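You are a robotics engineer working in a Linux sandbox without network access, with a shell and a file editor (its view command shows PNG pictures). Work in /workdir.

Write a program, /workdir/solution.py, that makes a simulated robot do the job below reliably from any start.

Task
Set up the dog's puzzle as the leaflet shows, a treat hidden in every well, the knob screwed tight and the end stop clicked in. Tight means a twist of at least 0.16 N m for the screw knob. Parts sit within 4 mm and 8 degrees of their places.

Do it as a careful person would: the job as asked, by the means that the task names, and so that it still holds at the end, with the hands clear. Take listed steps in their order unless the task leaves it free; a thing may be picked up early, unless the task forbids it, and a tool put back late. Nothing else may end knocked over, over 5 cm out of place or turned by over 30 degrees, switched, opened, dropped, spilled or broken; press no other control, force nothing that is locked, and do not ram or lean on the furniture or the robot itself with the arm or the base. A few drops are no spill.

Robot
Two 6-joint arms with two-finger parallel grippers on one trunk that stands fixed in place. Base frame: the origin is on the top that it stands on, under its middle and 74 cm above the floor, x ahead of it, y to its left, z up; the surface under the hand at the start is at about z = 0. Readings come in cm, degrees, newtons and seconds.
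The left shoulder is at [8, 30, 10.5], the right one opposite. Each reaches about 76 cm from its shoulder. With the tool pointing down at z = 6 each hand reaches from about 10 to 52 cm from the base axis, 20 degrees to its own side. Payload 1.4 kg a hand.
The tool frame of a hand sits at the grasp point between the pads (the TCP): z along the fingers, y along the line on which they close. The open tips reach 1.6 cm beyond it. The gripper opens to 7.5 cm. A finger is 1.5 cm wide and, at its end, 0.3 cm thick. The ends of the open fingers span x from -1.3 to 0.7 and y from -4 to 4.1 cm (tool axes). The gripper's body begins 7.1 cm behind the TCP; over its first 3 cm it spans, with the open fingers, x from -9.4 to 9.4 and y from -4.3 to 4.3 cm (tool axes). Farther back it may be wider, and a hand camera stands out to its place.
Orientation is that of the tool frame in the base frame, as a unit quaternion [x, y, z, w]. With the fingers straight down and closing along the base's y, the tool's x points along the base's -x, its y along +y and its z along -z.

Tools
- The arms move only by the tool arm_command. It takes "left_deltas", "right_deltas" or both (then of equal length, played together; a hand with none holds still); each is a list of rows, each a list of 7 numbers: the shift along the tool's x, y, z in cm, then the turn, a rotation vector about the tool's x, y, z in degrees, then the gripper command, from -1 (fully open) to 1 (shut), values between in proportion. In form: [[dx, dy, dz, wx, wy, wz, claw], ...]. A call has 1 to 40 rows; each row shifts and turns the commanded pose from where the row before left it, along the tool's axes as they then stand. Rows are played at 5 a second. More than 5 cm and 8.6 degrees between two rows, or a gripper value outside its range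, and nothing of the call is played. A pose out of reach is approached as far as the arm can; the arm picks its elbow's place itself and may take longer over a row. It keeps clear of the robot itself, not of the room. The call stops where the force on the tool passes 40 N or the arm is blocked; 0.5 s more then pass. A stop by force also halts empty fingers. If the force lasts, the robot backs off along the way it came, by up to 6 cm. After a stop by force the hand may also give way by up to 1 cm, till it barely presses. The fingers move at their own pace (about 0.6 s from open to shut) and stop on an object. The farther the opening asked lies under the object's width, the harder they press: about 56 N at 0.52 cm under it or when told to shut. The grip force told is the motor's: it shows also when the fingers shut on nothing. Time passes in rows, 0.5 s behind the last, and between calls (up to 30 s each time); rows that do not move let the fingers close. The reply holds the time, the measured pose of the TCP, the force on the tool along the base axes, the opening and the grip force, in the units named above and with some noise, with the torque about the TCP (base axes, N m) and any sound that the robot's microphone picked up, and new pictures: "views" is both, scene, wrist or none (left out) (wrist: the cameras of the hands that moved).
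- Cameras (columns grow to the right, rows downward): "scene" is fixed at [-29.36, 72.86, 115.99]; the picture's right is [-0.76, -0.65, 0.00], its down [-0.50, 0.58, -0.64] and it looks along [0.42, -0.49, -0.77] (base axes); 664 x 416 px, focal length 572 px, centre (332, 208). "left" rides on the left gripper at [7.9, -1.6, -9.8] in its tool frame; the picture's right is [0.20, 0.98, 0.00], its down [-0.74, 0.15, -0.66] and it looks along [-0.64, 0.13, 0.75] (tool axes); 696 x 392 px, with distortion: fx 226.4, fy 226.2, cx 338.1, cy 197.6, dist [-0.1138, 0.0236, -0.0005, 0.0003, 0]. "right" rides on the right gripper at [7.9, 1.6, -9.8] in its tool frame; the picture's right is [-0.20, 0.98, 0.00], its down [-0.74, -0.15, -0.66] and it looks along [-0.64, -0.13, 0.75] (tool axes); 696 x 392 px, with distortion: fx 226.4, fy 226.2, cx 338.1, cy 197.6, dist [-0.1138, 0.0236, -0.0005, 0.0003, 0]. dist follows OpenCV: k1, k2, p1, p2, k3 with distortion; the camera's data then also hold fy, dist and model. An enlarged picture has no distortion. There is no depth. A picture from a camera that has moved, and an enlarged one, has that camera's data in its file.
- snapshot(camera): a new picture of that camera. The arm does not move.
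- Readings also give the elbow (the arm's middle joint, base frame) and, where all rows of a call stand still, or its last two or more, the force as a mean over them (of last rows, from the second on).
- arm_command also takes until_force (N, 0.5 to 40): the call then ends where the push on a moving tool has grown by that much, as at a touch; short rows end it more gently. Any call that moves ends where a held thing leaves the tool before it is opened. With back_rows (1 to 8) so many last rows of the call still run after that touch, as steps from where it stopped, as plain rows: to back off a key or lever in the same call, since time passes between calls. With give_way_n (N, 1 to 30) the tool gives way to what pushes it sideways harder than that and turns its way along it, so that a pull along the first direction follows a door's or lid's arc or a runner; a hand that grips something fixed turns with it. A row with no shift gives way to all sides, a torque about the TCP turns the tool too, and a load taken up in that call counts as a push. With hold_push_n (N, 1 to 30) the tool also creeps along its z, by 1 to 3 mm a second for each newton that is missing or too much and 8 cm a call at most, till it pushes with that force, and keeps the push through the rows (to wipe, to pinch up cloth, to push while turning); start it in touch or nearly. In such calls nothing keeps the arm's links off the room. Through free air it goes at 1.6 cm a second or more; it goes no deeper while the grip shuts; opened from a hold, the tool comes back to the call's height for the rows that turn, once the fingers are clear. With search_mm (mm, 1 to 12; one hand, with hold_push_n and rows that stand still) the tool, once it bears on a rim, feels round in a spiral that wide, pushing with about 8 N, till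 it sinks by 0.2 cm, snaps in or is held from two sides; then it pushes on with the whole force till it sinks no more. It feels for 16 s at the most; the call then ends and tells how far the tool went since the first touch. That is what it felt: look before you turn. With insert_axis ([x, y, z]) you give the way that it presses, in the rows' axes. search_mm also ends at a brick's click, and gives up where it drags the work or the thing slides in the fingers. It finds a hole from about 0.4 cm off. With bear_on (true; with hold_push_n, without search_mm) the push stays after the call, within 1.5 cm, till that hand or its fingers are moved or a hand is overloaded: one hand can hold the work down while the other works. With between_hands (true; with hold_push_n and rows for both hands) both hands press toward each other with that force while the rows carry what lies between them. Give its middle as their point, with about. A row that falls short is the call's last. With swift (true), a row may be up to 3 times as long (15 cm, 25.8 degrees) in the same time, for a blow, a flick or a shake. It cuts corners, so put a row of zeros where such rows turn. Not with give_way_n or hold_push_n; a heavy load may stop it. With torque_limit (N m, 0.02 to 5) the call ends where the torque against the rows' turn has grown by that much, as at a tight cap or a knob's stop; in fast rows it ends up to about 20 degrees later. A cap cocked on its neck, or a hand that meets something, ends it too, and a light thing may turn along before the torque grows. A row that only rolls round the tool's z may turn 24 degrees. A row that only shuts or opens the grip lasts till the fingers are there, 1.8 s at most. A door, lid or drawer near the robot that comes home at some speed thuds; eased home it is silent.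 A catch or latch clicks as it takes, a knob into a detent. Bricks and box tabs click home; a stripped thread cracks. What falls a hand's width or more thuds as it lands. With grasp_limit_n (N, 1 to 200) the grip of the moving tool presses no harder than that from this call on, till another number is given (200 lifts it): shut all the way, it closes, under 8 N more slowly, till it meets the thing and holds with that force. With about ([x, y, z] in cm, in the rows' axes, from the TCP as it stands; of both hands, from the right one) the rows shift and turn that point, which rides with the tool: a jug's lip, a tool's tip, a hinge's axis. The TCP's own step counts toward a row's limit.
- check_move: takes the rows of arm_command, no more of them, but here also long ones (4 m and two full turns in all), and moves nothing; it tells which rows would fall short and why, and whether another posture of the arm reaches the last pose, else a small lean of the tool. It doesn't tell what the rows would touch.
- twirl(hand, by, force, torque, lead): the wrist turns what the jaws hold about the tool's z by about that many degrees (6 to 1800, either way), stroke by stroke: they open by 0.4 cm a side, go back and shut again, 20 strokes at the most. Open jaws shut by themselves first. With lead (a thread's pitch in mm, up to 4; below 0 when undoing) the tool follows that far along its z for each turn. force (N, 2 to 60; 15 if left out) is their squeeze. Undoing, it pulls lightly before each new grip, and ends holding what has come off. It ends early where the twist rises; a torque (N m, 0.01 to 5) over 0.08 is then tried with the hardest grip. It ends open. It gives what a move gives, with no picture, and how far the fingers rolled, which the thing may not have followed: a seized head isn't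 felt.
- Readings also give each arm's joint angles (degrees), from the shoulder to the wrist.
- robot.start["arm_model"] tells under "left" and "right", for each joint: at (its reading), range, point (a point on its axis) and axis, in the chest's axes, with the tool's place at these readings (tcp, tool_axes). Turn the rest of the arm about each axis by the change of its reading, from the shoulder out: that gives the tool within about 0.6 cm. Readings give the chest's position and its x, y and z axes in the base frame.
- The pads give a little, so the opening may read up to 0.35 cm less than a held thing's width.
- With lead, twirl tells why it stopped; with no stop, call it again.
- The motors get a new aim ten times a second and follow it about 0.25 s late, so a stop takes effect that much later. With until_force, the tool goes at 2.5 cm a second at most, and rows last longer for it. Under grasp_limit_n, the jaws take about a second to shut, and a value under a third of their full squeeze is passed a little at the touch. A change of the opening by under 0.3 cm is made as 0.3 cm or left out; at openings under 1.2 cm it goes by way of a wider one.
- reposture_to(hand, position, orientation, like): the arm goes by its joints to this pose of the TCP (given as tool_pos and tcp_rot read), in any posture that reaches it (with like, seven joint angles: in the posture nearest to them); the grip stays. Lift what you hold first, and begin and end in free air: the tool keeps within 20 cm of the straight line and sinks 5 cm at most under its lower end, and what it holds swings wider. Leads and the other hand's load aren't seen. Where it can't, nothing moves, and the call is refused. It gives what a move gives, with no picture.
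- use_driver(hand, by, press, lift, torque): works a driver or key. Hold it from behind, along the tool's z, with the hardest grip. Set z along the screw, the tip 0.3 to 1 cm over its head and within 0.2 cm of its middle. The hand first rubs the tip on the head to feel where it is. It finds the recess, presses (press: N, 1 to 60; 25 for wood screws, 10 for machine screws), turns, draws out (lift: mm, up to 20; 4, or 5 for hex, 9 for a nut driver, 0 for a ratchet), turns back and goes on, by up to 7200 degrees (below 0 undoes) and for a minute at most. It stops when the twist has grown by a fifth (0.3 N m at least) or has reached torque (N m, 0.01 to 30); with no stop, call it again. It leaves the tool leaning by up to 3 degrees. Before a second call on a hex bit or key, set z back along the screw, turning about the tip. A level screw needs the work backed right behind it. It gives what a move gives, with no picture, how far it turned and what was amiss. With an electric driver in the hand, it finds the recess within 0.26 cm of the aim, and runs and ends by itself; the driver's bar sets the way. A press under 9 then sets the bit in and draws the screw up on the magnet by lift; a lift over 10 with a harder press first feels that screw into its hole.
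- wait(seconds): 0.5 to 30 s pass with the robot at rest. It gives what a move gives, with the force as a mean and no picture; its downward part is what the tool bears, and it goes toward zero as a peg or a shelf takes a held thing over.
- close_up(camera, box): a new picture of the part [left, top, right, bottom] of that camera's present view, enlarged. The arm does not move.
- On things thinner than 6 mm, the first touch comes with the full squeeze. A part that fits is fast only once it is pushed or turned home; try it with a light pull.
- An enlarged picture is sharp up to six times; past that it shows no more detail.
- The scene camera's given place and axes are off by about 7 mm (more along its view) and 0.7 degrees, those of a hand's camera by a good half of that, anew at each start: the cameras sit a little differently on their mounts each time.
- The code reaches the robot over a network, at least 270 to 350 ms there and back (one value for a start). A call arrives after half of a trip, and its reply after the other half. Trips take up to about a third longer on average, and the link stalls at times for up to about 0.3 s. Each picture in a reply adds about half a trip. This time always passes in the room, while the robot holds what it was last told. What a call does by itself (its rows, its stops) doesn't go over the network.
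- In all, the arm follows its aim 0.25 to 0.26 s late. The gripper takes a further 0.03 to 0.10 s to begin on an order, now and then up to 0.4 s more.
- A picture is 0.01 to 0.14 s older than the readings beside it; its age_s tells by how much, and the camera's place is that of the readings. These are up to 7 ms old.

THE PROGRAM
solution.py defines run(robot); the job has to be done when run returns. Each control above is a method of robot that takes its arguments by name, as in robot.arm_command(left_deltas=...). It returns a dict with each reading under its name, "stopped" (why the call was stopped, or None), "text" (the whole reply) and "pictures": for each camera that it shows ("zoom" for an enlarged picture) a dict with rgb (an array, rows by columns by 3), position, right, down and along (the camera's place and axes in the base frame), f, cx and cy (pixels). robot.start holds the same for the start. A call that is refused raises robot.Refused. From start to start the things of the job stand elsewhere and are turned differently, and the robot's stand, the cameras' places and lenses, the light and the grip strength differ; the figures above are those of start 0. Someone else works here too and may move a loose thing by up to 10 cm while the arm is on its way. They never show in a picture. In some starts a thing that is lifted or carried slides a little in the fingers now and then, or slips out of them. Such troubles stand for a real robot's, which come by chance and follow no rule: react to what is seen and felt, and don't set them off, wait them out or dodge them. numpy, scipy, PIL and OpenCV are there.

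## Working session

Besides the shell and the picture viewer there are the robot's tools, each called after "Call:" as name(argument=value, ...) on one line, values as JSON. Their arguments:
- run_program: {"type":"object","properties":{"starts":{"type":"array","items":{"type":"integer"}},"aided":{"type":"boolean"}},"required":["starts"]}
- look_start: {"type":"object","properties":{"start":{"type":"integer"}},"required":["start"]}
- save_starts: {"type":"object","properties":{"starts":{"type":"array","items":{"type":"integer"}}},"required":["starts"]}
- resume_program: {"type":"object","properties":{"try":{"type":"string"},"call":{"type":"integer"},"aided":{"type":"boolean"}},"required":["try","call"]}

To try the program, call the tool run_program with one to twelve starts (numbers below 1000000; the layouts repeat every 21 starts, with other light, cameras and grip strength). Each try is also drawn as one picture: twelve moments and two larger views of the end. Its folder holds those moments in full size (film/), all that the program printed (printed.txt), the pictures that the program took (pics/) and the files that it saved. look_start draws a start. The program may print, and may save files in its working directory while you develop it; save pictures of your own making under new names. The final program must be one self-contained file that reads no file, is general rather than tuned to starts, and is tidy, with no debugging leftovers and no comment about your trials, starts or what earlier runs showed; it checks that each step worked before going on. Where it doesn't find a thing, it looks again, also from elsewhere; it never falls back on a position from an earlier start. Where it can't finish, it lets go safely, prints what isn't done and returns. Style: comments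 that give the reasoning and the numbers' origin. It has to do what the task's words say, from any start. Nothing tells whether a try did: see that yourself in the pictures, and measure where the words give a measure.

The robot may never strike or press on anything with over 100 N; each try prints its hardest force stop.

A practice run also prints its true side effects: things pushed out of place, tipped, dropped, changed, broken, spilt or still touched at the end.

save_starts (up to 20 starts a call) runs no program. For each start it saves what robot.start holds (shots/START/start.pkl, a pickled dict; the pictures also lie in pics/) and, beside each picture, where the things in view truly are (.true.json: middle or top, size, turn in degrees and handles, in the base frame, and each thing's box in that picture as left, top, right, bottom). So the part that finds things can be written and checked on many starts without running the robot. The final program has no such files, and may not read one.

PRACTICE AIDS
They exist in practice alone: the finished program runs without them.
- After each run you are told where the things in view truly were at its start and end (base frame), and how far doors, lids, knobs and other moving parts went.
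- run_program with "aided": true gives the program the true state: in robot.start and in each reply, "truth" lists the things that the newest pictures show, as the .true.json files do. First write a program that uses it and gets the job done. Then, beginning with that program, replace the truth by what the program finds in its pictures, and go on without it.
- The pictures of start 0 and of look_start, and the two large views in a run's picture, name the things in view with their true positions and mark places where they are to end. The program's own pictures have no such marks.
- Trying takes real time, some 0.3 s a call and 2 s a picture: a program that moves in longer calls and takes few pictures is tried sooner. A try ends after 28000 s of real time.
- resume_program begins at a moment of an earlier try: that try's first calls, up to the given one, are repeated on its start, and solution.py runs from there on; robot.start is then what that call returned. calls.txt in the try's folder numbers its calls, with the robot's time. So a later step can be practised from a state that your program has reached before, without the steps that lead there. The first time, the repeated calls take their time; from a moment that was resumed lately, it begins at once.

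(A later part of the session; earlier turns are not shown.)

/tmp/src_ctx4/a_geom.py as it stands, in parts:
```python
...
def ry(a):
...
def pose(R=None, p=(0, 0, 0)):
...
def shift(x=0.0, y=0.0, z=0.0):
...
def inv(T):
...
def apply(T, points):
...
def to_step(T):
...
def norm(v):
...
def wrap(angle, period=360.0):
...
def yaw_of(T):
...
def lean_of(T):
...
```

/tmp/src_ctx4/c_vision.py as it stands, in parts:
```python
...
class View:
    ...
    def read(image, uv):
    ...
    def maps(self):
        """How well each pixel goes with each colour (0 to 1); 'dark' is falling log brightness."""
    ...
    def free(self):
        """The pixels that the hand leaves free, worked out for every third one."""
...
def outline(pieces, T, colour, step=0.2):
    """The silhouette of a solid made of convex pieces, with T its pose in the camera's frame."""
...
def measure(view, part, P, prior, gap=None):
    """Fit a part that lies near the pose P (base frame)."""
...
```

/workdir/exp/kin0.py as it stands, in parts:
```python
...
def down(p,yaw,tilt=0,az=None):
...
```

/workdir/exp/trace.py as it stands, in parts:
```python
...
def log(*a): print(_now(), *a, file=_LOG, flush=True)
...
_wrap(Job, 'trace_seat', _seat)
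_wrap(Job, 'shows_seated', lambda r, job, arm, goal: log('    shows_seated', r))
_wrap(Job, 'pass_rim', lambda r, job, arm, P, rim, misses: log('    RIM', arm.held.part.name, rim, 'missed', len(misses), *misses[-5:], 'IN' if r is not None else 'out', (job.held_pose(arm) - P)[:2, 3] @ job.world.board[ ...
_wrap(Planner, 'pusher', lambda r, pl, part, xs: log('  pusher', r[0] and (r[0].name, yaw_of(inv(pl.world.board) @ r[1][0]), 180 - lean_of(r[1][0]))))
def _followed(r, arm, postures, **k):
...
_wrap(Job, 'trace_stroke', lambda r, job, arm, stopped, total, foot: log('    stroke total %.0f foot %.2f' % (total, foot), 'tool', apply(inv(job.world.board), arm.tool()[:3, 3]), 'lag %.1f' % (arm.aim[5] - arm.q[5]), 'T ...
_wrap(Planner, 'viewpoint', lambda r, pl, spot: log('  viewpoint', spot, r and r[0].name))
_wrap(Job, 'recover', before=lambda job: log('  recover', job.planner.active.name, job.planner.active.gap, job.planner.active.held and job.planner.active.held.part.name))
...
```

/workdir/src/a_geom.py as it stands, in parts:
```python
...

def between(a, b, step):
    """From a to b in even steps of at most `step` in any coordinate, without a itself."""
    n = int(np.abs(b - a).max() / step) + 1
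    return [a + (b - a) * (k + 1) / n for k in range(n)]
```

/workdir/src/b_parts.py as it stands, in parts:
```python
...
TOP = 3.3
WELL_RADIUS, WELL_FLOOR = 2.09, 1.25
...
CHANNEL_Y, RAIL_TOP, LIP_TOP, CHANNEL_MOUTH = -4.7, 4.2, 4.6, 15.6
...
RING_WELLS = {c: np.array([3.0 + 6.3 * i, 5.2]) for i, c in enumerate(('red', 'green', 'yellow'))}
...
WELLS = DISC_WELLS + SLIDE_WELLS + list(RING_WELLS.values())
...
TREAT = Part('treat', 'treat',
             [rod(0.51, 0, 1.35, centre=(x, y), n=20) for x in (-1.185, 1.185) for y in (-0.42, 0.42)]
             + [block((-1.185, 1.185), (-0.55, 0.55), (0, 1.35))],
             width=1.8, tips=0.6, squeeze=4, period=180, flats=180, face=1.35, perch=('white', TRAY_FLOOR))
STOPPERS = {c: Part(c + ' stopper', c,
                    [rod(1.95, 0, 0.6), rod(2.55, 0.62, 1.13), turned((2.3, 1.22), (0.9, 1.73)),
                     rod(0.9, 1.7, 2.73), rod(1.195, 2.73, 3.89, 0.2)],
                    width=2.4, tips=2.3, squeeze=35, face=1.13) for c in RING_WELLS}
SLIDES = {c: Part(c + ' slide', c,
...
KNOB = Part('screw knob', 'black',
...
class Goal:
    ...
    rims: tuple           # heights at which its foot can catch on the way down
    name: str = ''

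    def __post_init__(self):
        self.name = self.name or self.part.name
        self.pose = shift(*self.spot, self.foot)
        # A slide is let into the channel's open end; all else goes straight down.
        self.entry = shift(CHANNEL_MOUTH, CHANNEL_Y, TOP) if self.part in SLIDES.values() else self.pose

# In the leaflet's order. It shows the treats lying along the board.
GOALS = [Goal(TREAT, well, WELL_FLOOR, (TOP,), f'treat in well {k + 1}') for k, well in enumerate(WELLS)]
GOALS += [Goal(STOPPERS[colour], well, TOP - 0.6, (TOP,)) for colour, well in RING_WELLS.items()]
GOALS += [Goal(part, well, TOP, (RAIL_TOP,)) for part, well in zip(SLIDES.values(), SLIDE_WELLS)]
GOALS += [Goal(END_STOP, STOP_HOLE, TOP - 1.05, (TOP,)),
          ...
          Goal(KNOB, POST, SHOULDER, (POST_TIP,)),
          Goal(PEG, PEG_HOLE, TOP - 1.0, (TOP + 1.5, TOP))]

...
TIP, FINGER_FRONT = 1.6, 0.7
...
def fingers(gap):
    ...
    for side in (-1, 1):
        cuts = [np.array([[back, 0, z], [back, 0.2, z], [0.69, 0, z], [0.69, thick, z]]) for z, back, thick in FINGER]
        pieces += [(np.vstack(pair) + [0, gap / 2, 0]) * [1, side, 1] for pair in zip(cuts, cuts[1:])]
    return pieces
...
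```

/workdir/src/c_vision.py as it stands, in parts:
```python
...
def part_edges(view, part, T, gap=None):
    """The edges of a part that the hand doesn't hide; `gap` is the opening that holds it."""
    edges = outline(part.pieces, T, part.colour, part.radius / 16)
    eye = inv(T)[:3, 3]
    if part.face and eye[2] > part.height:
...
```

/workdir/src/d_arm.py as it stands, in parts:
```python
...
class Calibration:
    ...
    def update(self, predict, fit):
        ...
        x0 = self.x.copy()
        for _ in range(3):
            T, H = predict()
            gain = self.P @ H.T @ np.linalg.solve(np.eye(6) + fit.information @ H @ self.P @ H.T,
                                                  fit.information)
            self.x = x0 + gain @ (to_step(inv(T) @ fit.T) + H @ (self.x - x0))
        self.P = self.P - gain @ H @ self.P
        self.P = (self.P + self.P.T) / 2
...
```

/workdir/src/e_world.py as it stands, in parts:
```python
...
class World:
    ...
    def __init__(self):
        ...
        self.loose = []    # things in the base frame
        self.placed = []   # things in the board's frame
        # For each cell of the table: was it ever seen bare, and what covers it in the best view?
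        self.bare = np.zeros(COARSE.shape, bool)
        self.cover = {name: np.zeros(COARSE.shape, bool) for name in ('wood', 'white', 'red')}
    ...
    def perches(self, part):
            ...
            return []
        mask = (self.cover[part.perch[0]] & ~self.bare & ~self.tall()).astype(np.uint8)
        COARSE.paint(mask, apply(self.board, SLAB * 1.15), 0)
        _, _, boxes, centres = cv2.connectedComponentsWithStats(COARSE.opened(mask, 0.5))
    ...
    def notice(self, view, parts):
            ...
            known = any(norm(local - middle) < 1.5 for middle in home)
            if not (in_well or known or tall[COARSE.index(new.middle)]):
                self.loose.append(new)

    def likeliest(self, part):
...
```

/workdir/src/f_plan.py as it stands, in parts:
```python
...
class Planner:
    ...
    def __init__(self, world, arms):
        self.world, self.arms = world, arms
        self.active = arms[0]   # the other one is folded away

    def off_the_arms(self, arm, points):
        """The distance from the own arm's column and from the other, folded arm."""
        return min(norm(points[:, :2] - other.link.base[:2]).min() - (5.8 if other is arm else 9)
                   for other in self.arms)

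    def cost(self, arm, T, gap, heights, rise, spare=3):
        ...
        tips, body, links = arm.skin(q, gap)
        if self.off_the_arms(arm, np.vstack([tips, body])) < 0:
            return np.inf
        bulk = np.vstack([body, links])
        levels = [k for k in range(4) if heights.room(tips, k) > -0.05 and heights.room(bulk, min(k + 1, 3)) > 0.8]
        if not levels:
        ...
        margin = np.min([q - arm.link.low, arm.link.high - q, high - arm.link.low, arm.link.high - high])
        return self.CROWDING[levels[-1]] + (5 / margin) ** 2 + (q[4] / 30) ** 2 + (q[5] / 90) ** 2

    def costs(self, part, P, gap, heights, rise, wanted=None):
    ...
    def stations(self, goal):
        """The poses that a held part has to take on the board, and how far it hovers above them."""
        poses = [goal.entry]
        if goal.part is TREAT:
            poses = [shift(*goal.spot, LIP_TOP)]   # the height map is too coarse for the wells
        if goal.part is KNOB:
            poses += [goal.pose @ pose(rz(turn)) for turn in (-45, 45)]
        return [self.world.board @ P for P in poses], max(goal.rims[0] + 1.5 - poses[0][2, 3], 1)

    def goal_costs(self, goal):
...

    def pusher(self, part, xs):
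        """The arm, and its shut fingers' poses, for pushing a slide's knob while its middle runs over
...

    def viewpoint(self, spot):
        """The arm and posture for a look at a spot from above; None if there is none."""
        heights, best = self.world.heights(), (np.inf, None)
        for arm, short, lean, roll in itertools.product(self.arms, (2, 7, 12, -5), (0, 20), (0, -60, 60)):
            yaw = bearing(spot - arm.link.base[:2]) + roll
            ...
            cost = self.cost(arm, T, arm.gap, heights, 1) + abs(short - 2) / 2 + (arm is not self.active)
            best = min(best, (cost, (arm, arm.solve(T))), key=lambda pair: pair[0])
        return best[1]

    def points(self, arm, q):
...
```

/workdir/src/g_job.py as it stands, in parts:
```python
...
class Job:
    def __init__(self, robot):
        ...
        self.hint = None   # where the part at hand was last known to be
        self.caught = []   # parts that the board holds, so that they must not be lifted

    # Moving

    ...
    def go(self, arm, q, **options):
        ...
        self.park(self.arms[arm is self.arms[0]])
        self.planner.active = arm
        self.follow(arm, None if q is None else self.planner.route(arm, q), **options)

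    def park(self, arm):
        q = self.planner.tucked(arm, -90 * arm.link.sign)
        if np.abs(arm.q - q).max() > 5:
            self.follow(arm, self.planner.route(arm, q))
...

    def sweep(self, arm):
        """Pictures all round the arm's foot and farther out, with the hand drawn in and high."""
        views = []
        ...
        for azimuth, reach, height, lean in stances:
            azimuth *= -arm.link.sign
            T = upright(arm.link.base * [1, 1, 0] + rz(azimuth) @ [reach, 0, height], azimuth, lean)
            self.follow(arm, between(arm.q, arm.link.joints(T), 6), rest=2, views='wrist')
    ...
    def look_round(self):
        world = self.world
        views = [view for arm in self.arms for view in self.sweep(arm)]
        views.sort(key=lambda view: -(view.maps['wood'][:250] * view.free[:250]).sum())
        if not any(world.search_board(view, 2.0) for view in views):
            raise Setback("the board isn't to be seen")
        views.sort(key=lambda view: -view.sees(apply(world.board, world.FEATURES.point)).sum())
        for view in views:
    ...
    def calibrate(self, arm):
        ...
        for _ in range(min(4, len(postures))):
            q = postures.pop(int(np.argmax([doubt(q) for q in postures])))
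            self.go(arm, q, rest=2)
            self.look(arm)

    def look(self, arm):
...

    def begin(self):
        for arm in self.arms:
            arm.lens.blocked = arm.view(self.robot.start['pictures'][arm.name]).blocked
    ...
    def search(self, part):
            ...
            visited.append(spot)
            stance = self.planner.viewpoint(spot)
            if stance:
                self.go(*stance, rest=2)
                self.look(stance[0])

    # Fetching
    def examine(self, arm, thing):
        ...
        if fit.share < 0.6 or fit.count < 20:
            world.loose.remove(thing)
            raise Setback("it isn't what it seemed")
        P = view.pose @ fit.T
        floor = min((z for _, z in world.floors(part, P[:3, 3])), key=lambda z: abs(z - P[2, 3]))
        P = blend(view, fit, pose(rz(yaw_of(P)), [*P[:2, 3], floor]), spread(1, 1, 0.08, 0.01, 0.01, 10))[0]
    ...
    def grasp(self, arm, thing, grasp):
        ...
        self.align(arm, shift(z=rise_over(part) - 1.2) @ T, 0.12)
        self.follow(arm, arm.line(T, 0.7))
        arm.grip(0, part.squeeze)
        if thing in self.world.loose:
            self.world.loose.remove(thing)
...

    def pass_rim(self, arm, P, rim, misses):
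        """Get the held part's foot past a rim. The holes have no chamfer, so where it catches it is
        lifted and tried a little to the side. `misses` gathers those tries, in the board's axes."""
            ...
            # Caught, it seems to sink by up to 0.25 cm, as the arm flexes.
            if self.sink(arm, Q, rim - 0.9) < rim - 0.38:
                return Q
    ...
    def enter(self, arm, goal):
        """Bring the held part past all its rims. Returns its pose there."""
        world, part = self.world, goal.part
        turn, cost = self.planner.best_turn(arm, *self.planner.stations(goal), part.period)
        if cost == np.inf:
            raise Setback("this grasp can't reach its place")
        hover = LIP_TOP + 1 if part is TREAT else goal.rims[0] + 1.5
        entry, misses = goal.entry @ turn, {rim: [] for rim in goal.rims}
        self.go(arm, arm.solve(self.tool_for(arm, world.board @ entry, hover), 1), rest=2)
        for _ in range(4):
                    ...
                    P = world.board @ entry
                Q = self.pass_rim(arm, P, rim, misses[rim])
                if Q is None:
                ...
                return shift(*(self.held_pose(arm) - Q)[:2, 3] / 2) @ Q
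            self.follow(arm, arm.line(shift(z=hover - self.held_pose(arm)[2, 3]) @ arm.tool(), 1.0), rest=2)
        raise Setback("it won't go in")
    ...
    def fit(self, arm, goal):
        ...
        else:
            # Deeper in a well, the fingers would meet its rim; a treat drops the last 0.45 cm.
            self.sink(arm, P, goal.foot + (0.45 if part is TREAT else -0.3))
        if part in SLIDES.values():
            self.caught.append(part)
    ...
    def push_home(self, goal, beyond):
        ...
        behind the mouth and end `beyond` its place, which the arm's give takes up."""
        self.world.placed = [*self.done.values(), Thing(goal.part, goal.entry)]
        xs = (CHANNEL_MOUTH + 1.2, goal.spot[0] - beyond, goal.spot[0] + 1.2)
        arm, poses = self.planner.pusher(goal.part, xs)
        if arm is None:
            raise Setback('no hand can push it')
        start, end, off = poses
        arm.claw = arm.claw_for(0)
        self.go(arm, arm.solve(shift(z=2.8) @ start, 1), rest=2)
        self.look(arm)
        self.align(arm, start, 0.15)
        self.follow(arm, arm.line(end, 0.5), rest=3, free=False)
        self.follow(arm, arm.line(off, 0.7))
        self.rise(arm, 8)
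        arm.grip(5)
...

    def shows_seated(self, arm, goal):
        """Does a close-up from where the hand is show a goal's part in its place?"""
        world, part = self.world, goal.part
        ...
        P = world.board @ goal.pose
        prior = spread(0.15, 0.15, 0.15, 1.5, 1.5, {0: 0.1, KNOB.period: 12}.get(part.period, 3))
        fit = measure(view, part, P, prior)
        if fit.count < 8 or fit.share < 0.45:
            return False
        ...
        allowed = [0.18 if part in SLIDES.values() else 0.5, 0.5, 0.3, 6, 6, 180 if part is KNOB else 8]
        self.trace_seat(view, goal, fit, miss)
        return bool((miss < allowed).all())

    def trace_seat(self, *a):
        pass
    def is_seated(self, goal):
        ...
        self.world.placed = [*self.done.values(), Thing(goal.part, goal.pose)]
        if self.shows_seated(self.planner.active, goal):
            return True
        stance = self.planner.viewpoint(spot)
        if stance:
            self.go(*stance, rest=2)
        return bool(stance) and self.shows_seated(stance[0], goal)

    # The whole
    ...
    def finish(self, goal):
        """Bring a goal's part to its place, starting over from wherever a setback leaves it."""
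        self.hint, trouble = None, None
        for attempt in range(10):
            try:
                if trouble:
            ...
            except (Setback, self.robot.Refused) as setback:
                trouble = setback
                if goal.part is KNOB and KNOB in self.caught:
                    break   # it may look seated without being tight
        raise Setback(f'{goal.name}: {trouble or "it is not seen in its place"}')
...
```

```bash
cd /workdir && cp -r src /tmp/src_ctx5 && python3 - <<'EOF'
import re
def sub(path, a, b, n=1):
    s=open(path).read(); assert s.count(a)>=1, (path,a); assert n!=1 or s.count(a)==1,(path,a,s.count(a)); open(path,'w').write(s.replace(a,b))
B,C,D,E,F,G=['src/'+n for n in('b_parts.py','c_vision.py','d_arm.py','e_world.py','f_plan.py','g_job.py')]
sub('src/a_geom.py','float)\n\n\n\ndef between','float)\n\n\ndef between')
# parts
sub(B,'''        cuts = [np.array([[back, 0, z], [back, 0.2, z], [0.69, 0, z], [0.69, thick, z]]) for z, back, thick in FINGER]
''','''        cuts = [np.array([[back, 0, z], [back, 0.65 * thick, z], [FINGER_FRONT, 0, z], [FINGER_FRONT, thick, z]])
                for z, back, thick in FINGER]
''')
sub(B,'''    name: str = ''
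''','''    name: str = ''
    press: float = 0.3    # how far past its seat it is led; the arm gives about 1 cm to 8 N
''')
sub(B,'''GOALS = [Goal(TREAT, well, WELL_FLOOR, (TOP,), f'treat in well {k + 1}') for k, well in enumerate(WELLS)]
GOALS += [Goal(STOPPERS[colour], well, TOP - 0.6, (TOP,)) for colour, well in RING_WELLS.items()]
''','''# Deep in a well the fingers would meet its rim, so a treat drops the last 0.45 cm.
# The stoppers sit snug in their wells.
GOALS = [Goal(TREAT, well, WELL_FLOOR, (TOP,), f'treat in well {k + 1}', -0.45) for k, well in enumerate(WELLS)]
GOALS += [Goal(STOPPERS[colour], well, TOP - 0.6, (TOP,), press=2.0) for colour, well in RING_WELLS.items()]
''')
sub(B,'''(TOP + 1.5, TOP))]''','''(TOP + 1.5, TOP), press=0.8)]''')
# vision
sub(C,'''    edges = outline(part.pieces, T, part.colour, part.radius / 16)
''','''    # The table is black, too, in deep shade; it is still brighter than a black part.
    edges = outline(part.pieces, T, 'dark' if part.colour == 'black' else part.colour, part.radius / 16)
''')
# world
sub(E,'''        self.placed = []   # things in the board's frame
''','''        self.placed = []   # things in the board's frame
        self.mistaken = []  # things that a close look didn't bear out
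''')
sub(E,'''        mask = (self.cover[part.perch[0]] & ~self.bare & ~self.tall()).astype(np.uint8)
''','''        ahead = COARSE.points[..., 0] > 0
        mask = (self.cover[part.perch[0]] & ~self.bare & ~self.tall() & ahead).astype(np.uint8)
''')
sub(E,'''            if not (in_well or known or tall[COARSE.index(new.middle)]):
                self.loose.append(new)
''','''            # Corners of the robot's own black plates look a little like the knob.
            on_robot = any((np.abs(new.middle[:2] - middle) < half).all() for middle, half in PLATES)
            doubted = on_robot or any(old.part is new.part and norm(old.middle - new.middle) < 2
                                      for old in self.mistaken)
            if not (in_well or known or tall[COARSE.index(new.middle)] or (doubted and new.quality < 0.8)):
                self.loose.append(new)
''')
s=open(B).read()
s+='''# The plates under the mast and the arms, each as its middle and half its size.
PLATES = [((0, 0), (5.4, 5.4)), ((5.5, 30), (4, 10.5)), ((5.5, -30), (4, 10.5))]
'''
open(B,'w').write(s)
# planner
sub(F,'''        self.active = arms[0]   # the other one is folded away

    def off_the_arms(self, arm, points):
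        """The distance from the own arm's column and from the other, folded arm."""
        return min(norm(points[:, :2] - other.link.base[:2]).min() - (5.8 if other is arm else 9)
''','''        self.active = arms[0]   # the other one is folded away
        self.shunned = []       # tool poses near which something has gone wrong

    def off_the_arms(self, arm, points):
        """The distance from the own arm's column and from the other, folded arm."""
        return min(norm(points[:, :2] - other.link.base[:2]).min() - (5.8 if other is arm else 9)
''')
sub(F,'''        if self.off_the_arms(arm, np.vstack([tips, body])) < 0:
            return np.inf
        bulk = np.vstack([body, links])
''','''        # The robot's own guard halts the hand 0.7 cm short of its column.
        if self.off_the_arms(arm, np.vstack([tips, body])) < 0.3 * spare + 0.5:
            return np.inf
        if tips[:, 2].min() < TOP and self.world.on_board(T[:3, 3]):
            tips[:, 2] = np.maximum(tips[:, 2], LIP_TOP)   # the height map is too coarse for the wells
        bulk = np.vstack([body, links])
''')
sub(F,'''        return self.CROWDING[levels[-1]] + (5 / margin) ** 2 + (q[4] / 30) ** 2 + (q[5] / 90) ** 2
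''','''        steps = [to_step(inv(S) @ T) for S in self.shunned]
        troubles = sum(norm(step[:3]) < 7 and norm(step[3:]) < 25 for step in steps)
        return self.CROWDING[levels[-1]] + (5 / margin) ** 2 + (q[4] / 30) ** 2 + (q[5] / 90) ** 2 + 3 * troubles
''')
sub(F,'''        poses = [goal.entry]
        if goal.part is TREAT:
            poses = [shift(*goal.spot, LIP_TOP)]   # the height map is too coarse for the wells
''','''        poses = [shift(z=max(-goal.press, 0)) @ goal.entry]
''')
sub(F,'''        return [self.world.board @ P for P in poses], max(goal.rims[0] + 1.5 - poses[0][2, 3], 1)
''','''        return [self.world.board @ P for P in poses], goal.hover - poses[0][2, 3]
''')
sub(B,'''        self.pose = shift(*self.spot, self.foot)
''','''        self.pose = shift(*self.spot, self.foot)
        self.hover = max(self.rims[0] + 1.5, LIP_TOP + 0.8)
''')
s=open(F).read()
a=s.index('    def pusher(self'); b=s.index('    def viewpoint(self')
s=s[:a]+'''    def pusher(self, part, start, end):
        """The arm for pushing a slide by its knob from one place along the channel to another, and
        the pose of its shut fingers in the slide's frame. Their flat side pushes best, then their
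        straight front edge; their slanting back would press the slide down."""
        heights, best = self.world.heights(), (np.inf, None, None)
        for yaw, lean in itertools.product(YAWS, LEANS):
            T = shift(z=0.15) @ grasp_pose(part, yaw, lean)
            blade = apply(T, hand_skin(0, 0)[0])
            blade = blade[blade[:, 2] < part.height - 0.2]
            leading = blade[blade[:, 0] < blade[:, 0].min() + 0.25].mean(0)
            T = shift(part.width / 2 - blade[:, 0].min(), -leading[1]) @ T
            awkward = min(abs(wrap(yaw - 90, 180)) / 20, 2) ** 2 + 5 * (abs(yaw - 180) < 60) + (lean / 20) ** 2
            for arm in self.arms:
                cost = 0
                for x in np.linspace(start, end, 6):
                    if cost + awkward < best[0]:
                        cost = max(cost, self.cost(arm, self.world.board @ shift(x, CHANNEL_Y, TOP) @ T, 0, heights, 3))
                best = min(best, (cost + awkward + (arm is not self.active), arm, T), key=lambda choice: choice[0])
        return best[1:]

'''+s[b:]
open(F,'w').write(s)
EOF
cat > tmp/t_push.py <<'EOF'
import sys; sys.path[:0]=['/workdir/tmp','/workdir/tools']
from t_plan import *
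for st in range(20):
    W,arms,tr=world_of(st); W.bare[:]|=COARSE.points[...,0]<58; P=Planner(W,arms); out=[]; t0=time.time()
    W.loose=[t for t in W.loose if t.part not in (TREAT,*STOPPERS.values(),*SLIDES.values())]
    for k in (11,12):
        g=GOALS[k]; W.placed=[Thing(h.part,h.pose) for h in GOALS[:k]]+[Thing(g.part,g.entry)]
        arm,T=P.pusher(g.part,CHANNEL_MOUTH+1.2,g.spot[0]-1.5)
        out.append(arm and (arm.name,round(yaw_of(T@pose(ry(180)))),round(180-lean_of(T)),T[:2,3].round(2).tolist()))
    print(st,W.calibration.x[:3],'%.0fs'%(time.time()-t0),out,flush=True)
EOF
cat tools/dev.py | head -12; tools/build.sh exp/trace.py; python3 tmp/t_push.py
```

```text
import sys,glob,types
sys.path[:0]=['/workdir/tools','/workdir/exp']
from logio import *
_src=''.join(open(f).read() for f in sorted(glob.glob('/workdir/src/*.py')))
open('/workdir/tmp/sol_dev.py','w').write(_src)
sys.path.insert(0,'/workdir/tmp')
import sol_dev as S
from sol_dev import *
np.set_printoptions(suppress=True,linewidth=170,precision=3)
def draw(view,edges,T,k=1,col=(255,0,255),im=None):
    if im is None: im=cv2.resize(view.rgb.astype(np.uint8),None,fx=k,fy=k,interpolation=cv2.INTER_CUBIC)
    for u in view.pixels(apply(T,edges.point)):
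0 [ 29.1   3.5 -89. ] 1s [None, None]
1 [ 23.2  19.7 -92. ] 1s [None, None]
2 [ 28.5  25.  -90. ] 1s [None, None]
3 [ 28.5 -15.  -90. ] 0s [None, None]
4 [ 22.4 -20.3 -89. ] 0s [None, None]
5 [23.1 13.1 88. ] 0s [None, None]
6 [ 26.1  14.2 -91. ] 1s [None, None]
7 [ 25.2 -11.2 -87. ] 0s [None, None]
8 [ 29.  -13.8 -93. ] 0s [None, None]
9 [ 28.5  25.  -86. ] 1s [None, None]
10 [ 26.9  16.3 -94. ] 1s [None, None]
11 [ 30.3  -4.  -90. ] 0s [None, None]
12 [ 28.2 -15.7 -91. ] 0s [None, None]
13 [ 23.   -1.6 -84. ] 1s [None, None]
14 [ 23.8  10.1 -92. ] 1s [None, None]
15 [ 28.1  24.3 -90. ] 1s [None, None]
16 [ 28.8  24.7 -94. ] 1s [None, None]
17 [ 22.7 -16.  -88. ] 0s [None, None]
18 [ 24.6 -20.  -93. ] 0s [None, None]
19 [ 29.5  15.7 -92. ] 1s [None, None]
```

```bash
cd /workdir && sed -i 's/ for h in GOALS\[:k\]\]+\[Thing(g.part,g.entry)\]/ for h in GOALS[:k]]/' tmp/t_push.py && python3 tmp/t_push.py
```

```text
0 [ 29.1   3.5 -89. ] 0s [('right', 90, 0, [1.36, -0.19]), ('right', 90, 0, [1.36, -0.19])]
1 [ 23.2  19.7 -92. ] 0s [('left', 90, 0, [1.36, -0.19]), ('left', 90, 0, [1.36, -0.19])]
2 [ 28.5  25.  -90. ] 0s [('left', 90, 0, [1.36, -0.19]), ('left', 90, 0, [1.36, -0.19])]
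3 [ 28.5 -15.  -90. ] 0s [('right', 90, 0, [1.36, -0.19]), ('right', 90, 0, [1.36, -0.19])]
4 [ 22.4 -20.3 -89. ] 0s [('right', 54, 15, [1.77, 0.63]), ('right', 54, 15, [1.77, 0.63])]
5 [23.1 13.1 88. ] 0s [('left', -90, 0, [1.36, 0.19]), ('left', -90, 0, [1.36, 0.19])]
6 [ 26.1  14.2 -91. ] 0s [('left', 90, 0, [1.36, -0.19]), ('left', 90, 0, [1.36, -0.19])]
7 [ 25.2 -11.2 -87. ] 0s [('right', 90, 15, [1.36, -0.23]), ('right', 90, 15, [1.36, -0.23])]
8 [ 29.  -13.8 -93. ] 0s [('right', 90, 0, [1.36, -0.19]), ('right', 90, 0, [1.36, -0.19])]
9 [ 28.5  25.  -86. ] 0s [('left', 90, 0, [1.36, -0.19]), ('left', 90, 0, [1.36, -0.19])]
10 [ 26.9  16.3 -94. ] 0s [('left', 90, 0, [1.36, -0.19]), ('left', 90, 0, [1.36, -0.19])]
11 [ 30.3  -4.  -90. ] 0s [('right', 90, 0, [1.36, -0.19]), ('right', 90, 0, [1.36, -0.19])]
12 [ 28.2 -15.7 -91. ] 0s [('right', 90, 0, [1.36, -0.19]), ('right', 90, 0, [1.36, -0.19])]
13 [ 23.   -1.6 -84. ] 0s [('right', 90, 0, [1.36, -0.19]), ('right', 90, 0, [1.36, -0.19])]
14 [ 23.8  10.1 -92. ] 0s [('left', 90, 0, [1.36, -0.19]), ('left', 90, 0, [1.36, -0.19])]
15 [ 28.1  24.3 -90. ] 0s [('left', 90, 0, [1.36, -0.19]), ('left', 90, 0, [1.36, -0.19])]
16 [ 28.8  24.7 -94. ] 0s [('left', 90, 0, [1.36, -0.19]), ('left', 90, 0, [1.36, -0.19])]
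17 [ 22.7 -16.  -88. ] 0s [('right', 54, 15, [1.77, 0.63]), ('right', 54, 15, [1.77, 0.63])]
18 [ 24.6 -20.  -93. ] 0s [('right', 72, 15, [1.59, 0.72]), ('right', 72, 15, [1.59, 0.72])]
19 [ 29.5  15.7 -92. ] 0s [('left', 90, 0, [1.36, -0.19]), ('left', 90, 0, [1.36, -0.19])]
```

```bash
cd /workdir && python3 - <<'EOF'
def sub(path, a, b, n=1):
    s=open(path).read(); assert s.count(a)>=1, (path,a); assert n!=1 or s.count(a)==1,(path,a,s.count(a)); open(path,'w').write(s.replace(a,b))
B,C,D,E,F,G=['src/'+n for n in('b_parts.py','c_vision.py','d_arm.py','e_world.py','f_plan.py','g_job.py')]
sub(F,'min() + 0.25].mean(0)','min() + 0.6].mean(0)')
sub(G,'''        self.caught = []   # parts that the board holds, so that they must not be lifted
''','''        self.caught = []   # parts that the board holds, so that they must not be lifted
        self.target = None  # the tool's pose at the end of the last travel
''')
sub(G,'''        self.planner.active = arm
        self.follow(arm, None if q is None else self.planner.route(arm, q), **options)
''','''        self.planner.active = arm
        if q is None:
            raise Setback("the arm doesn't reach that far")
        self.target = arm.tool(q)
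        self.follow(arm, self.planner.route(arm, q), **options)
''')
sub(G,'''    def sweep(self, arm):
''','''    def sweep(self, arm, turn):
''')
sub(G,'''            azimuth *= -arm.link.sign
''','''            azimuth = -arm.link.sign * (azimuth + turn)
''')
sub(G,'''        views = [view for arm in self.arms for view in self.sweep(arm)]
        views.sort(key=lambda view: -(view.maps['wood'][:250] * view.free[:250]).sum())
        if not any(world.search_board(view, 2.0) for view in views):
            raise Setback("the board isn't to be seen")
''','''        for turn in (0, 15):
            views = [view for arm in self.arms for view in self.sweep(arm, turn)]
            views.sort(key=lambda view: -(view.maps['wood'][:250] * view.free[:250]).sum())
            if any(world.search_board(view, 2.0) for view in views):
                break
        else:
            raise Setback("the board isn't to be seen")
''')
sub(G,'''            q = postures.pop(int(np.argmax([doubt(q) for q in postures])))
            self.go(arm, q, rest=2)
            self.look(arm)
''','''            self.look_from(arm, postures.pop(int(np.argmax([doubt(q) for q in postures]))))
''')
sub(G,'''    def begin(self):
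''','''    def look_from(self, arm, q):
        """Look from a posture, if there is one and a way to it."""
        if q is None or self.planner.route(arm, q) is None:
            return False
        self.go(arm, q, rest=2)
        self.look(arm)
        return True

    def begin(self):
''')
sub(G,'''            stance = self.planner.viewpoint(spot)
            if stance:
                self.go(*stance, rest=2)
                self.look(stance[0])
''','''            self.look_from(*self.planner.viewpoint(spot))
''')
sub(F,'''"""The arm and posture for a look at a spot from above; None if there is none."""
        heights, best = self.world.heights(), (np.inf, None)
''','''"""The arm and posture for a look at a spot from above."""
        heights, best = self.world.heights(), (np.inf, None, None)
''')
sub(F,'''            best = min(best, (cost, (arm, arm.solve(T))), key=lambda pair: pair[0])
        return best[1]
''','''            best = min(best, (cost, arm, arm.solve(T)), key=lambda choice: choice[0])
        return best[1:]
''')
sub(G,'''            world.loose.remove(thing)
            raise Setback("it isn't what it seemed")
''','''            world.loose.remove(thing)
            world.mistaken.append(thing)
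            raise Setback("it isn't what it seemed")
''')
sub(G,'''        self.follow(arm, arm.line(T, 0.7))
        arm.grip(0, part.squeeze)
''','''        for _ in range(3):
            self.follow(arm, arm.line(T, 0.7))
            if arm.tool()[2, 3] < T[2, 3] + 0.25:
                break
        arm.grip(0, part.squeeze)
''')
sub(G,'''    def pass_rim(self, arm, P, rim, misses):
''','''    def pass_rim(self, arm, P, rim, misses, press):
''')
sub(G,'''self.sink(arm, Q, rim - 0.9) <''','''self.sink(arm, Q, rim - 0.6 - max(press, 0.3)) <''')
sub(G,'''self.pass_rim(arm, P, rim, misses[rim])''','''self.pass_rim(arm, P, rim, misses[rim], goal.press if rim == TOP else 0)''')
sub(G,'''        hover = LIP_TOP + 1 if part is TREAT else goal.rims[0] + 1.5
''','')
sub(G,'''world.board @ entry, hover), 1)''','''world.board @ entry, goal.hover), 1)''')
sub(G,'''shift(z=hover - self''','''shift(z=goal.hover - self''')
sub(G,'''            # Deeper in a well, the fingers would meet its rim; a treat drops the last 0.45 cm.
            self.sink(arm, P, goal.foot + (0.45 if part is TREAT else -0.3))
''','''            self.sink(arm, P, goal.foot - goal.press)
''')
sub(G,'''        self.world.placed = [*self.done.values(), Thing(goal.part, goal.entry)]
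        xs = (CHANNEL_MOUTH + 1.2, goal.spot[0] - beyond, goal.spot[0] + 1.2)
        arm, poses = self.planner.pusher(goal.part, xs)
        if arm is None:
            raise Setback('no hand can push it')
        start, end, off = poses
        arm.claw = arm.claw_for(0)
        self.go(arm, arm.solve(shift(z=2.8) @ start, 1), rest=2)
        self.look(arm)
        self.align(arm, start, 0.15)
        self.follow(arm, arm.line(end, 0.5), rest=3, free=False)
        self.follow(arm, arm.line(off, 0.7))
''','''        world, start, end = self.world, CHANNEL_MOUTH + 1.2, goal.spot[0] - beyond
        world.placed = list(self.done.values())
        arm, T = self.planner.pusher(goal.part, start, end)
        if arm is None:
            raise Setback('no hand can push it')

        def tool(x, rise=0.0):
            return world.board @ shift(x, CHANNEL_Y, TOP + rise) @ T

        world.placed.append(Thing(goal.part, goal.entry))
        arm.claw = arm.claw_for(0)
        self.go(arm, arm.solve(tool(start, 2.8), 1), rest=2)
        self.look(arm)
        self.align(arm, tool(start), 0.15)
        self.follow(arm, arm.line(tool(end), 0.5), rest=3, free=False)
        self.follow(arm, arm.line(tool(goal.spot[0] + 1.2), 0.7))
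''')
sub(G,'''        prior = spread(0.15, 0.15, 0.15, 1.5, 1.5, {0: 0.1, KNOB.period: 12}.get(part.period, 3))
        fit = measure(view, part, P, prior)
''','''        play = 0.3 if part is TREAT else 0.15
        prior = spread(play, play, 0.15, 1.5, 1.5, {0: 0.1, KNOB.period: 12}.get(part.period, 20 * play))
        fit = measure(view, part, P, prior)
''')
sub(G,'''        self.trace_seat(view, goal, fit, miss)
        return bool((miss < allowed).all())
''','''        self.trace_seat(view, goal, fit, miss)
        # A well leaves the fingers no room to set a treat straighter.
        return part is TREAT or bool((miss < allowed).all())
''')
sub(G,'''        if self.shows_seated(self.planner.active, goal):
            return True
        stance = self.planner.viewpoint(spot)
        if stance:
            self.go(*stance, rest=2)
        return bool(stance) and self.shows_seated(stance[0], goal)
''','''        self.look(self.planner.active)
        return self.shows_seated(goal) or self.look_from(*self.planner.viewpoint(spot)) and self.shows_seated(goal)
''')
sub(G,'''    def shows_seated(self, arm, goal):
''','''    def shows_seated(self, goal):
''')
sub(G,'''        world, part = self.world, goal.part
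        self.look(arm)
        view = arm.close_up(apply(world.board @ goal.pose''','''        world, part = self.world, goal.part
        view = self.planner.active.close_up(apply(world.board @ goal.pose''')
sub(G,'''        self.hint, trouble = None, None
        for attempt in range(10):
''','''        self.hint, trouble, self.planner.shunned = None, None, []
        for attempt in range(12):
''')
sub(G,'''                trouble = setback
''','''                trouble = setback
                self.planner.shunned.append(self.target)
''')
sub(G,'''        self.target = None  # the''','''        self.target = np.eye(4)   # the''')
T='exp/trace.py'
sub(T,"lambda r, job, arm, goal: log('    shows_seated', r)","lambda r, job, goal: log('    shows_seated', r)")
sub(T,"lambda r, job, arm, P, rim, misses:","lambda r, job, arm, P, rim, misses, press:")
sub(T,"lambda r, pl, part, xs: log('  pusher', r[0] and (r[0].name, yaw_of(inv(pl.world.board) @ r[1][0]), 180 - lean_of(r[1][0])))","lambda r, pl, part, a, b: log('  pusher', r[0] and (r[0].name, round(yaw_of(r[1] @ pose(ry(180)))), round(180 - lean_of(r[1]))))")
sub(T,"spot, r and r[0].name","spot, r[0] and r[0].name")
EOF
grep -n "plate\|base" /tmp/src_ctx4/*.py | head -0; python3 - <<'EOF'
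import cv2,numpy as np
im=cv2.imread('/workdir/runs/013_start0/dbg/001.jpg')[::-1,::-1]
m=(np.abs(im.astype(int)-90).max(-1)<20).astype(np.uint8)
n,l,b,c=cv2.connectedComponentsWithStats(cv2.morphologyEx(m,cv2.MORPH_OPEN,np.ones((5,5))))
for k in range(1,n):
    if b[k,4]>500: print('x',-20+.25*b[k,1],-20+.25*(b[k,1]+b[k,3]),'y',-90+.25*b[k,0],-90+.25*(b[k,0]+b[k,2]))
EOF
cat > tmp/t_grid.py <<'EOF'
import sys; sys.path[:0]=['/workdir/tmp','/workdir/tools']
from t_plan import *
W,arms,tr=world_of(0); W.bare[:]=True; W.loose=[]; P=Planner(W,arms)
for x,y,yaw in itertools.product((21.5,31),(-26,-20,-12,-4,4,12,20,26),(-95,-84,90)):
    W.calibration.reset_board(x,y,yaw,.1); out=[]
    for k,g in enumerate(GOALS):
        W.placed=[Thing(h.part,h.pose) for h in GOALS[:k]]
        c=P.goal_costs(g).min()
        if c>5: out.append('%s %.0f'%(g.name[-9:],c))
        if k in(11,12) and P.pusher(g.part,CHANNEL_MOUTH+1.2,g.spot[0]-1.5)[0] is None: out.append('PUSH%d'%k)
    if out: print(x,y,yaw,out,flush=True)
EOF
time python3 tmp/t_grid.py
```

```text
x -20.0 -11.25 y -90.0 -83.25
x -20.0 -0.25 y -38.0 -10.75
x -20.0 -10.75 y -6.5 4.5
x -20.0 -5.25 y 16.0 28.25
x -9.75 38.0 y 77.5 90.0
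x -0.75 8.75 y -39.75 -20.75
x 1.25 13.5 y -67.75 -63.25
x 1.25 8.25 y 20.75 39.75
21.5 -26 -95 ['in well 4 inf']
21.5 -26 -84 ['in well 4 inf']
21.5 -20 -95 ['in well 5 inf', 'PUSH11', 'PUSH12']
21.5 -20 90 ['in well 1 inf', 'crew knob inf']
21.5 -12 -95 ['PUSH11']
21.5 4 -84 ['in well 2 6']
21.5 12 -84 ['in well 2 inf', 'crew knob inf']
21.5 12 90 ['in well 8 inf']
21.5 20 -95 ['crew knob inf']
21.5 20 -84 ['crew knob inf']
21.5 20 90 ['in well 6 8', 'in well 7 inf']
21.5 26 90 ['in well 6 inf']
real	1m25.727s
user	1m26.119s
sys	0m0.388s
```

```bash
cd /workdir && python3 - <<'EOF'
def sub(path, a, b, n=1):
    s=open(path).read(); assert s.count(a)>=1, (path,a); assert n!=1 or s.count(a)==1,(path,a,s.count(a)); open(path,'w').write(s.replace(a,b))
B,C,D,E,F,G=['src/'+n for n in('b_parts.py','c_vision.py','d_arm.py','e_world.py','f_plan.py','g_job.py')]
sub(F,'''            poses += [goal.pose @ pose(rz(turn)) for turn in (-45, 45)]
''','''            poses += [goal.pose @ pose(rz(-KNOB.flats))]   # the wrist needs room for a stroke
''')
sub(B,'((5.5, 30), (4, 10.5)), ((5.5, -30), (4, 10.5))','((4.8, 30), (3.6, 10)), ((4.8, -30), (3.6, 10))')
EOF
sed -i 's/(21.5,31),(-26,-20,-12,-4,4,12,20,26),(-95,-84,90)/(22.4,),(-26,-23,-20,-16,-12,-4,4,12,16,20,23,26),(-94,-89,-84,90)/' tmp/t_grid.py; python3 tmp/t_grid.py; python3 tmp/t_plan.py $(seq 0 19) | sed 's/treat :/t/g; s/ \+/ /g' | cut -c1-330
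```

```text
22.4 -26 -94 ['in well 4 inf']
22.4 -26 -89 ['in well 4 inf']
22.4 26 90 ['in well 6 8']
0 [ 29.1 3.5 -89. ] 5s tr22/3 tr22/5 tr22/3 tr0/1 tr0/1 tr0/1 tr0/1 tr0/1 red st:r12/2 green :r0/1 yellow:r0/1 blue s:l12/2 orange:l12/1 end st:?1 spacer:l22/3 disc:l0/4 screw :?1 lockin:?0
1 [ 23.2 19.7 -92. ] 5s tl0/2 tl0/2 tl0/1 tl0/1 tr12/1 tl0/2 tr12/1 tr0/1 red st:r22/2 green :l0/1 yellow:r12/1 blue s:l0/1 orange:l0/0 end st:?0 spacer:l0/1 disc:l0/3 screw :?1 lockin:?0
2 [ 28.5 25. -90. ] 5s tl0/2 tl0/2 tl0/2 tl0/2 tr12/2 tl12/3 tr22/3 tr12/2 red st:l0/1 green :l12/1 yellow:r12/1 blue s:l0/1 orange:l0/1 end st:?0 spacer:l0/1 disc:l0/2 screw :?1 lockin:?0
3 [ 28.5 -15. -90. ] 5s tr0/1 tr0/1 tr12/3 tr0/1 tr0/1 tr0/1 tr0/1 tr0/1 red st:r0/0 green :r12/1 yellow:r0/1 blue s:r12/2 orange:l15/8R[11.5 6.5] end st:?0 spacer:r0/1 disc:l12/3 screw :?1 lockin:?0
4 [ 22.4 -20.3 -89. ] 5s tr0/1 tr0/1 tr22/4 tr0/1 tr30/7 tr0/1 tr0/2 tr0/1 red st:r0/1 green :r0/0 yellow:r22/2 blue s:r12/2 orange:l12/5R[29. 5.] end st:?1 spacer:r0/1 disc:r0/2 screw :?1 lockin:?0
5 [23.1 13.1 88. ] 7s tr0/1 tr22/3 tr0/2 tr22/3 tr15/7R[ 7.5 -8.5] tr15/7R[ 7.5 -8.5] tr15/7R[ 7.5 -8.5] tr0/6R[ 7.5 -8.5] red st:r12/1 green :r30/8 yellow:r0/4R[ 7.5 -9. ] blue s:l0/0 orange:l22/2 end st:?0 spacer:l0/1 disc:l0/1 screw :?1 lockin:?0
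6 [ 26.1 14.2 -91. ] 4s tl0/4 tl0/2 tl0/3 tr12/1 tr0/1 tr12/1 tr12/2 tr0/1 red st:r30/10 green :r12/1 yellow:r0/0 blue s:l0/1 orange:l22/2 end st:?0 spacer:l12/2 disc:l0/1 screw :?1 lockin:?0
7 [ 25.2 -11.2 -87. ] 4s tr0/2 tr0/1 tr22/4 tr0/1 tr0/1 tr0/1 tr0/1 tr15/2 red st:r12/1 green :r0/0 yellow:r12/1 blue s:l30/7R[8. 8.5] orange:r22/3 end st:?1 spacer:r0/2 disc:l12/3 screw :?1 lockin:?0
8 [ 29. -13.8 -93. ] 5s tr0/1 tr0/1 tr22/4 tr0/1 tr0/1 tr0/1 tr0/1 tr0/1 red st:r12/1 green :r12/1 yellow:r0/1 blue s:l12/4R[12. -5.] orange:l0/4R[12.5 0. ] end st:?1 spacer:r0/1 disc:l12/4 screw :?1 lockin:?0
9 [ 28.5 25. -86. ] 5s tl0/2 tl0/1 tl0/1 tl0/1 tl0/1 tl0/2 tl12/2 tr22/3 red st:l22/2 green :l0/1 yellow:r22/2 blue s:l12/1 orange:l0/0 end st:?0 spacer:l0/2 disc:l0/3 screw :?1 lockin:?0
10 [ 26.9 16.3 -94. ] 5s tl0/2 tl0/3 tl0/3 tr12/1 tr0/1 tr22/2 tr12/2 tr0/1 red st:r22/2 green :l12/1 yellow:r0/1 blue s:l0/0 orange:l12/1 end st:?0 spacer:l0/2 disc:l0/3 screw :?1 lockin:?0
11 [ 30.3 -4. -90. ] 5s tr12/2 tr12/2 tr22/3 tr0/1 tr0/0 tr0/1 tr0/1 tr0/1 red st:r0/1 green :r0/1 yellow:r12/1 blue s:l22/3 orange:l30/13R[12.5 4. ] end st:?1 spacer:l22/3 disc:l0/3 screw :?1 lockin:?0
12 [ 28.2 -15.7 -91. ] 6s tr0/1 tr0/1 tr12/3 tr0/1 tr0/1 tr0/1 tr0/1 tr0/1 red st:r0/1 green :r12/1 yellow:r0/1 blue s:l12/4R[12. 0.] orange:l0/3R[12. 0.] end st:?0 spacer:r0/2 disc:l12/4 screw :?1 lockin:?0
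13 [ 23. -1.6 -84. ] 4s tr12/4 tr12/2 tr22/4 tr0/1 tr0/1 tr0/1 tr15/2 tl0/inf red st:r0/0 green :?0 yellow:r0/0 blue s:l22/3 orange:l22/2 end st:?1 spacer:r12/2 disc:l0/4 screw :?1 lockin:l22/2
14 [ 23.8 10.1 -92. ] 5s tr30/4 tr0/6R[ 7.5 -8. ] tr22/3 tr0/1 tr0/0 tr12/1 tr0/1 t?0 red st:r12/1 green :r0/1 yellow:r0/0 blue s:l0/1 orange:l0/1 end st:?0 spacer:l12/3 disc:l0/3 screw :?1 lockin:l12/1
15 [ 28.1 24.3 -90. ] 5s tl0/2 tl0/2 tl0/2 tl0/1 tl0/2 tl0/2 tl12/2 tr12/2 red st:l0/1 green :l12/1 yellow:r12/1 blue s:l0/1 orange:l30/4 end st:?0 spacer:l0/2 disc:l0/3 screw :?1 lockin:?0
16 [ 28.8 24.7 -94. ] 5s tl0/3 tl0/2 tl0/2 tl0/2 tl0/2 tl12/3 tr22/3 tr12/2 red st:l30/3 green :l22/2 yellow:r12/1 blue s:l0/1 orange:l0/1 end st:?0 spacer:l0/1 disc:l0/3 screw :?1 lockin:?0
17 [ 22.7 -16. -88. ] 5s tr0/1 tr0/1 tr22/4 tr0/1 tr0/1 tr0/1 tr0/2 tr0/1 red st:r22/2 green :r0/0 yellow:r22/2 blue s:r22/4 orange:l0/6R[ 5. -13.] end st:?1 spacer:r0/2 disc:l0/4 screw :?1 lockin:?0
18 [ 24.6 -20. -93. ] 5s tr0/2 tr0/1 tr12/5 tr0/2 tr0/2 tr0/2 tr0/2 tr0/2 red st:r0/1 green :r12/1 yellow:r0/0 blue s:r12/2 orange:l12/5R[26. 5.5] end st:?1 spacer:r0/2 disc:r0/3 screw :?1 lockin:?0
19 [ 29.5 15.7 -92. ] 5s tl0/3 tl15/4 tr30/4 tr12/1 tr0/1 tr22/3 tr12/1 t?0 red st:r22/2 green :r30/3 yellow:r12/1 blue s:l0/1 orange:l0/1 end st:?0 spacer:l12/1 disc:l12/1 screw :?1 lockin:l0/0
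```

```bash
cd /workdir && cat > tmp/t10.py <<'EOF'
import sys; sys.path[:0]=['/workdir/tmp','/workdir/tools']
from t_plan import *
for st in map(int,sys.argv[1:]):
    W,arms,tr=world_of(st); W.bare[:]|=COARSE.points[...,0]<58; P=Planner(W,arms)
    for t in W.loose:
        c=P.pick_costs(t)
        if c.min()>3:
            print(st,t.part.name,t.pose[:3,3],round(yaw_of(t.pose)),'%.1f'%c.min(),[(a,LEANS[l],int(YAWS[y]),round(c[a,l,y],1)) for a,l,y in np.argwhere(c<np.inf).tolist()][:4])
            if c.min()==np.inf:
                H=W.heights(t)
                for a in arms:
                  for yaw in (0,180):
                    for lean in LEANS:
                        T=t.pose@grasp_pose(t.part,yaw,lean); q=a.solve(T,3)
                        if q is not None:
                            tips,body,links=a.skin(q,t.part.opening); print('   ',a.name,yaw,lean,q.round(),'%.1f'%P.off_the_arms(a,np.vstack([tips,body])),'%.1f %.1f'%(H.room(tips,0),H.room(np.vstack([body,links]),1)),a.solve(shift(z=2.5)@T,3) is not None)
EOF
python3 tmp/t10.py $(seq 0 19) | sed 's/np.float64//g'
```

```text
3 orange slide [55.4 18.7  0. ] -87 4.1 [(0, 30, 18, (9.1)), (0, 30, 72, (8.0)), (0, 30, 90, (4.1)), (0, -15, 180, (9.2))]
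6 red stopper [ 58. -17.   0.] 22 6.4 [(1, 30, 324, (8.3)), (1, -30, 108, (6.4))]
11 orange slide [60.4 28.3  0. ] -131 7.5 [(0, 30, 90, (8.6)), (0, 30, 144, (8.1)), (0, -30, 252, (7.5))]
13 treat [ 15.4 -34.2   0.4] 7 inf []
    right 0 0 [-15. -27. 147.  59.   0. -22.] -2.8 1.0 6.7 True
    right 0 12 [-23. -42. 152.  59.  -6. -29.] -2.8 1.0 6.9 True
    right 0 22 [-33. -54. 155.  60. -14. -38.] -2.3 1.0 7.2 True
    right 0 30 [-48. -60. 157.  64. -24. -51.] -2.7 1.0 6.7 True
    right 0 -15 [-10.  -9. 140.  63.   4. -16.] -1.9 1.0 5.1 True
    right 0 -30 [ -7.   7. 133.  68.   7. -12.] 1.0 1.0 2.9 True
    right 180 -15 [-82. -57. 160.  75. -15.  91.] -5.1 1.0 5.9 True
    right 180 -30 [-118.  -40.  164.   73.  -24.   51.] -5.3 1.0 2.9 True
```

```bash
cd /workdir && cat > exp/guard.py <<'EOF'
def run(robot):
    job = Job(robot); out = []; first = True
    for arm in job.arms[1:]:
        arm.grip(3.6)
        now = arm.read_pose(arm.reply)
        for roll, lean, z in itertools.product((0, 25, -25, 50, -50, 75, -75, 100, -100), (0, -15, -30, 22), (2.6, 7)):
            lo, hi, why = 5.0, 21.0, ''
            for _ in range(7):
                r = (lo + hi) / 2
                T = upright([arm.link.base[0] + r, arm.link.base[1], z], roll, lean)
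                far = shift(x=10, z=3) @ T
                rows = [[*map(float, to_step(inv(a) @ b)), arm.claw] for a, b in ((now, far), (far, T))]
                rep = robot.check_move(**{arm.name + '_deltas': rows})
                if first: print(rep); first = False
                bad = 'short' in rep['text'] and 'no row' not in rep['text'].lower()
                if bad: lo, why = r, rep['text']
                else: hi = r
            out.append((roll, lean, z, hi, why))
    pickle.dump(out, open('guard.pkl', 'wb')); print(out[0])
EOF
tools/build.sh exp/guard.py
```

```text
(no output)
```

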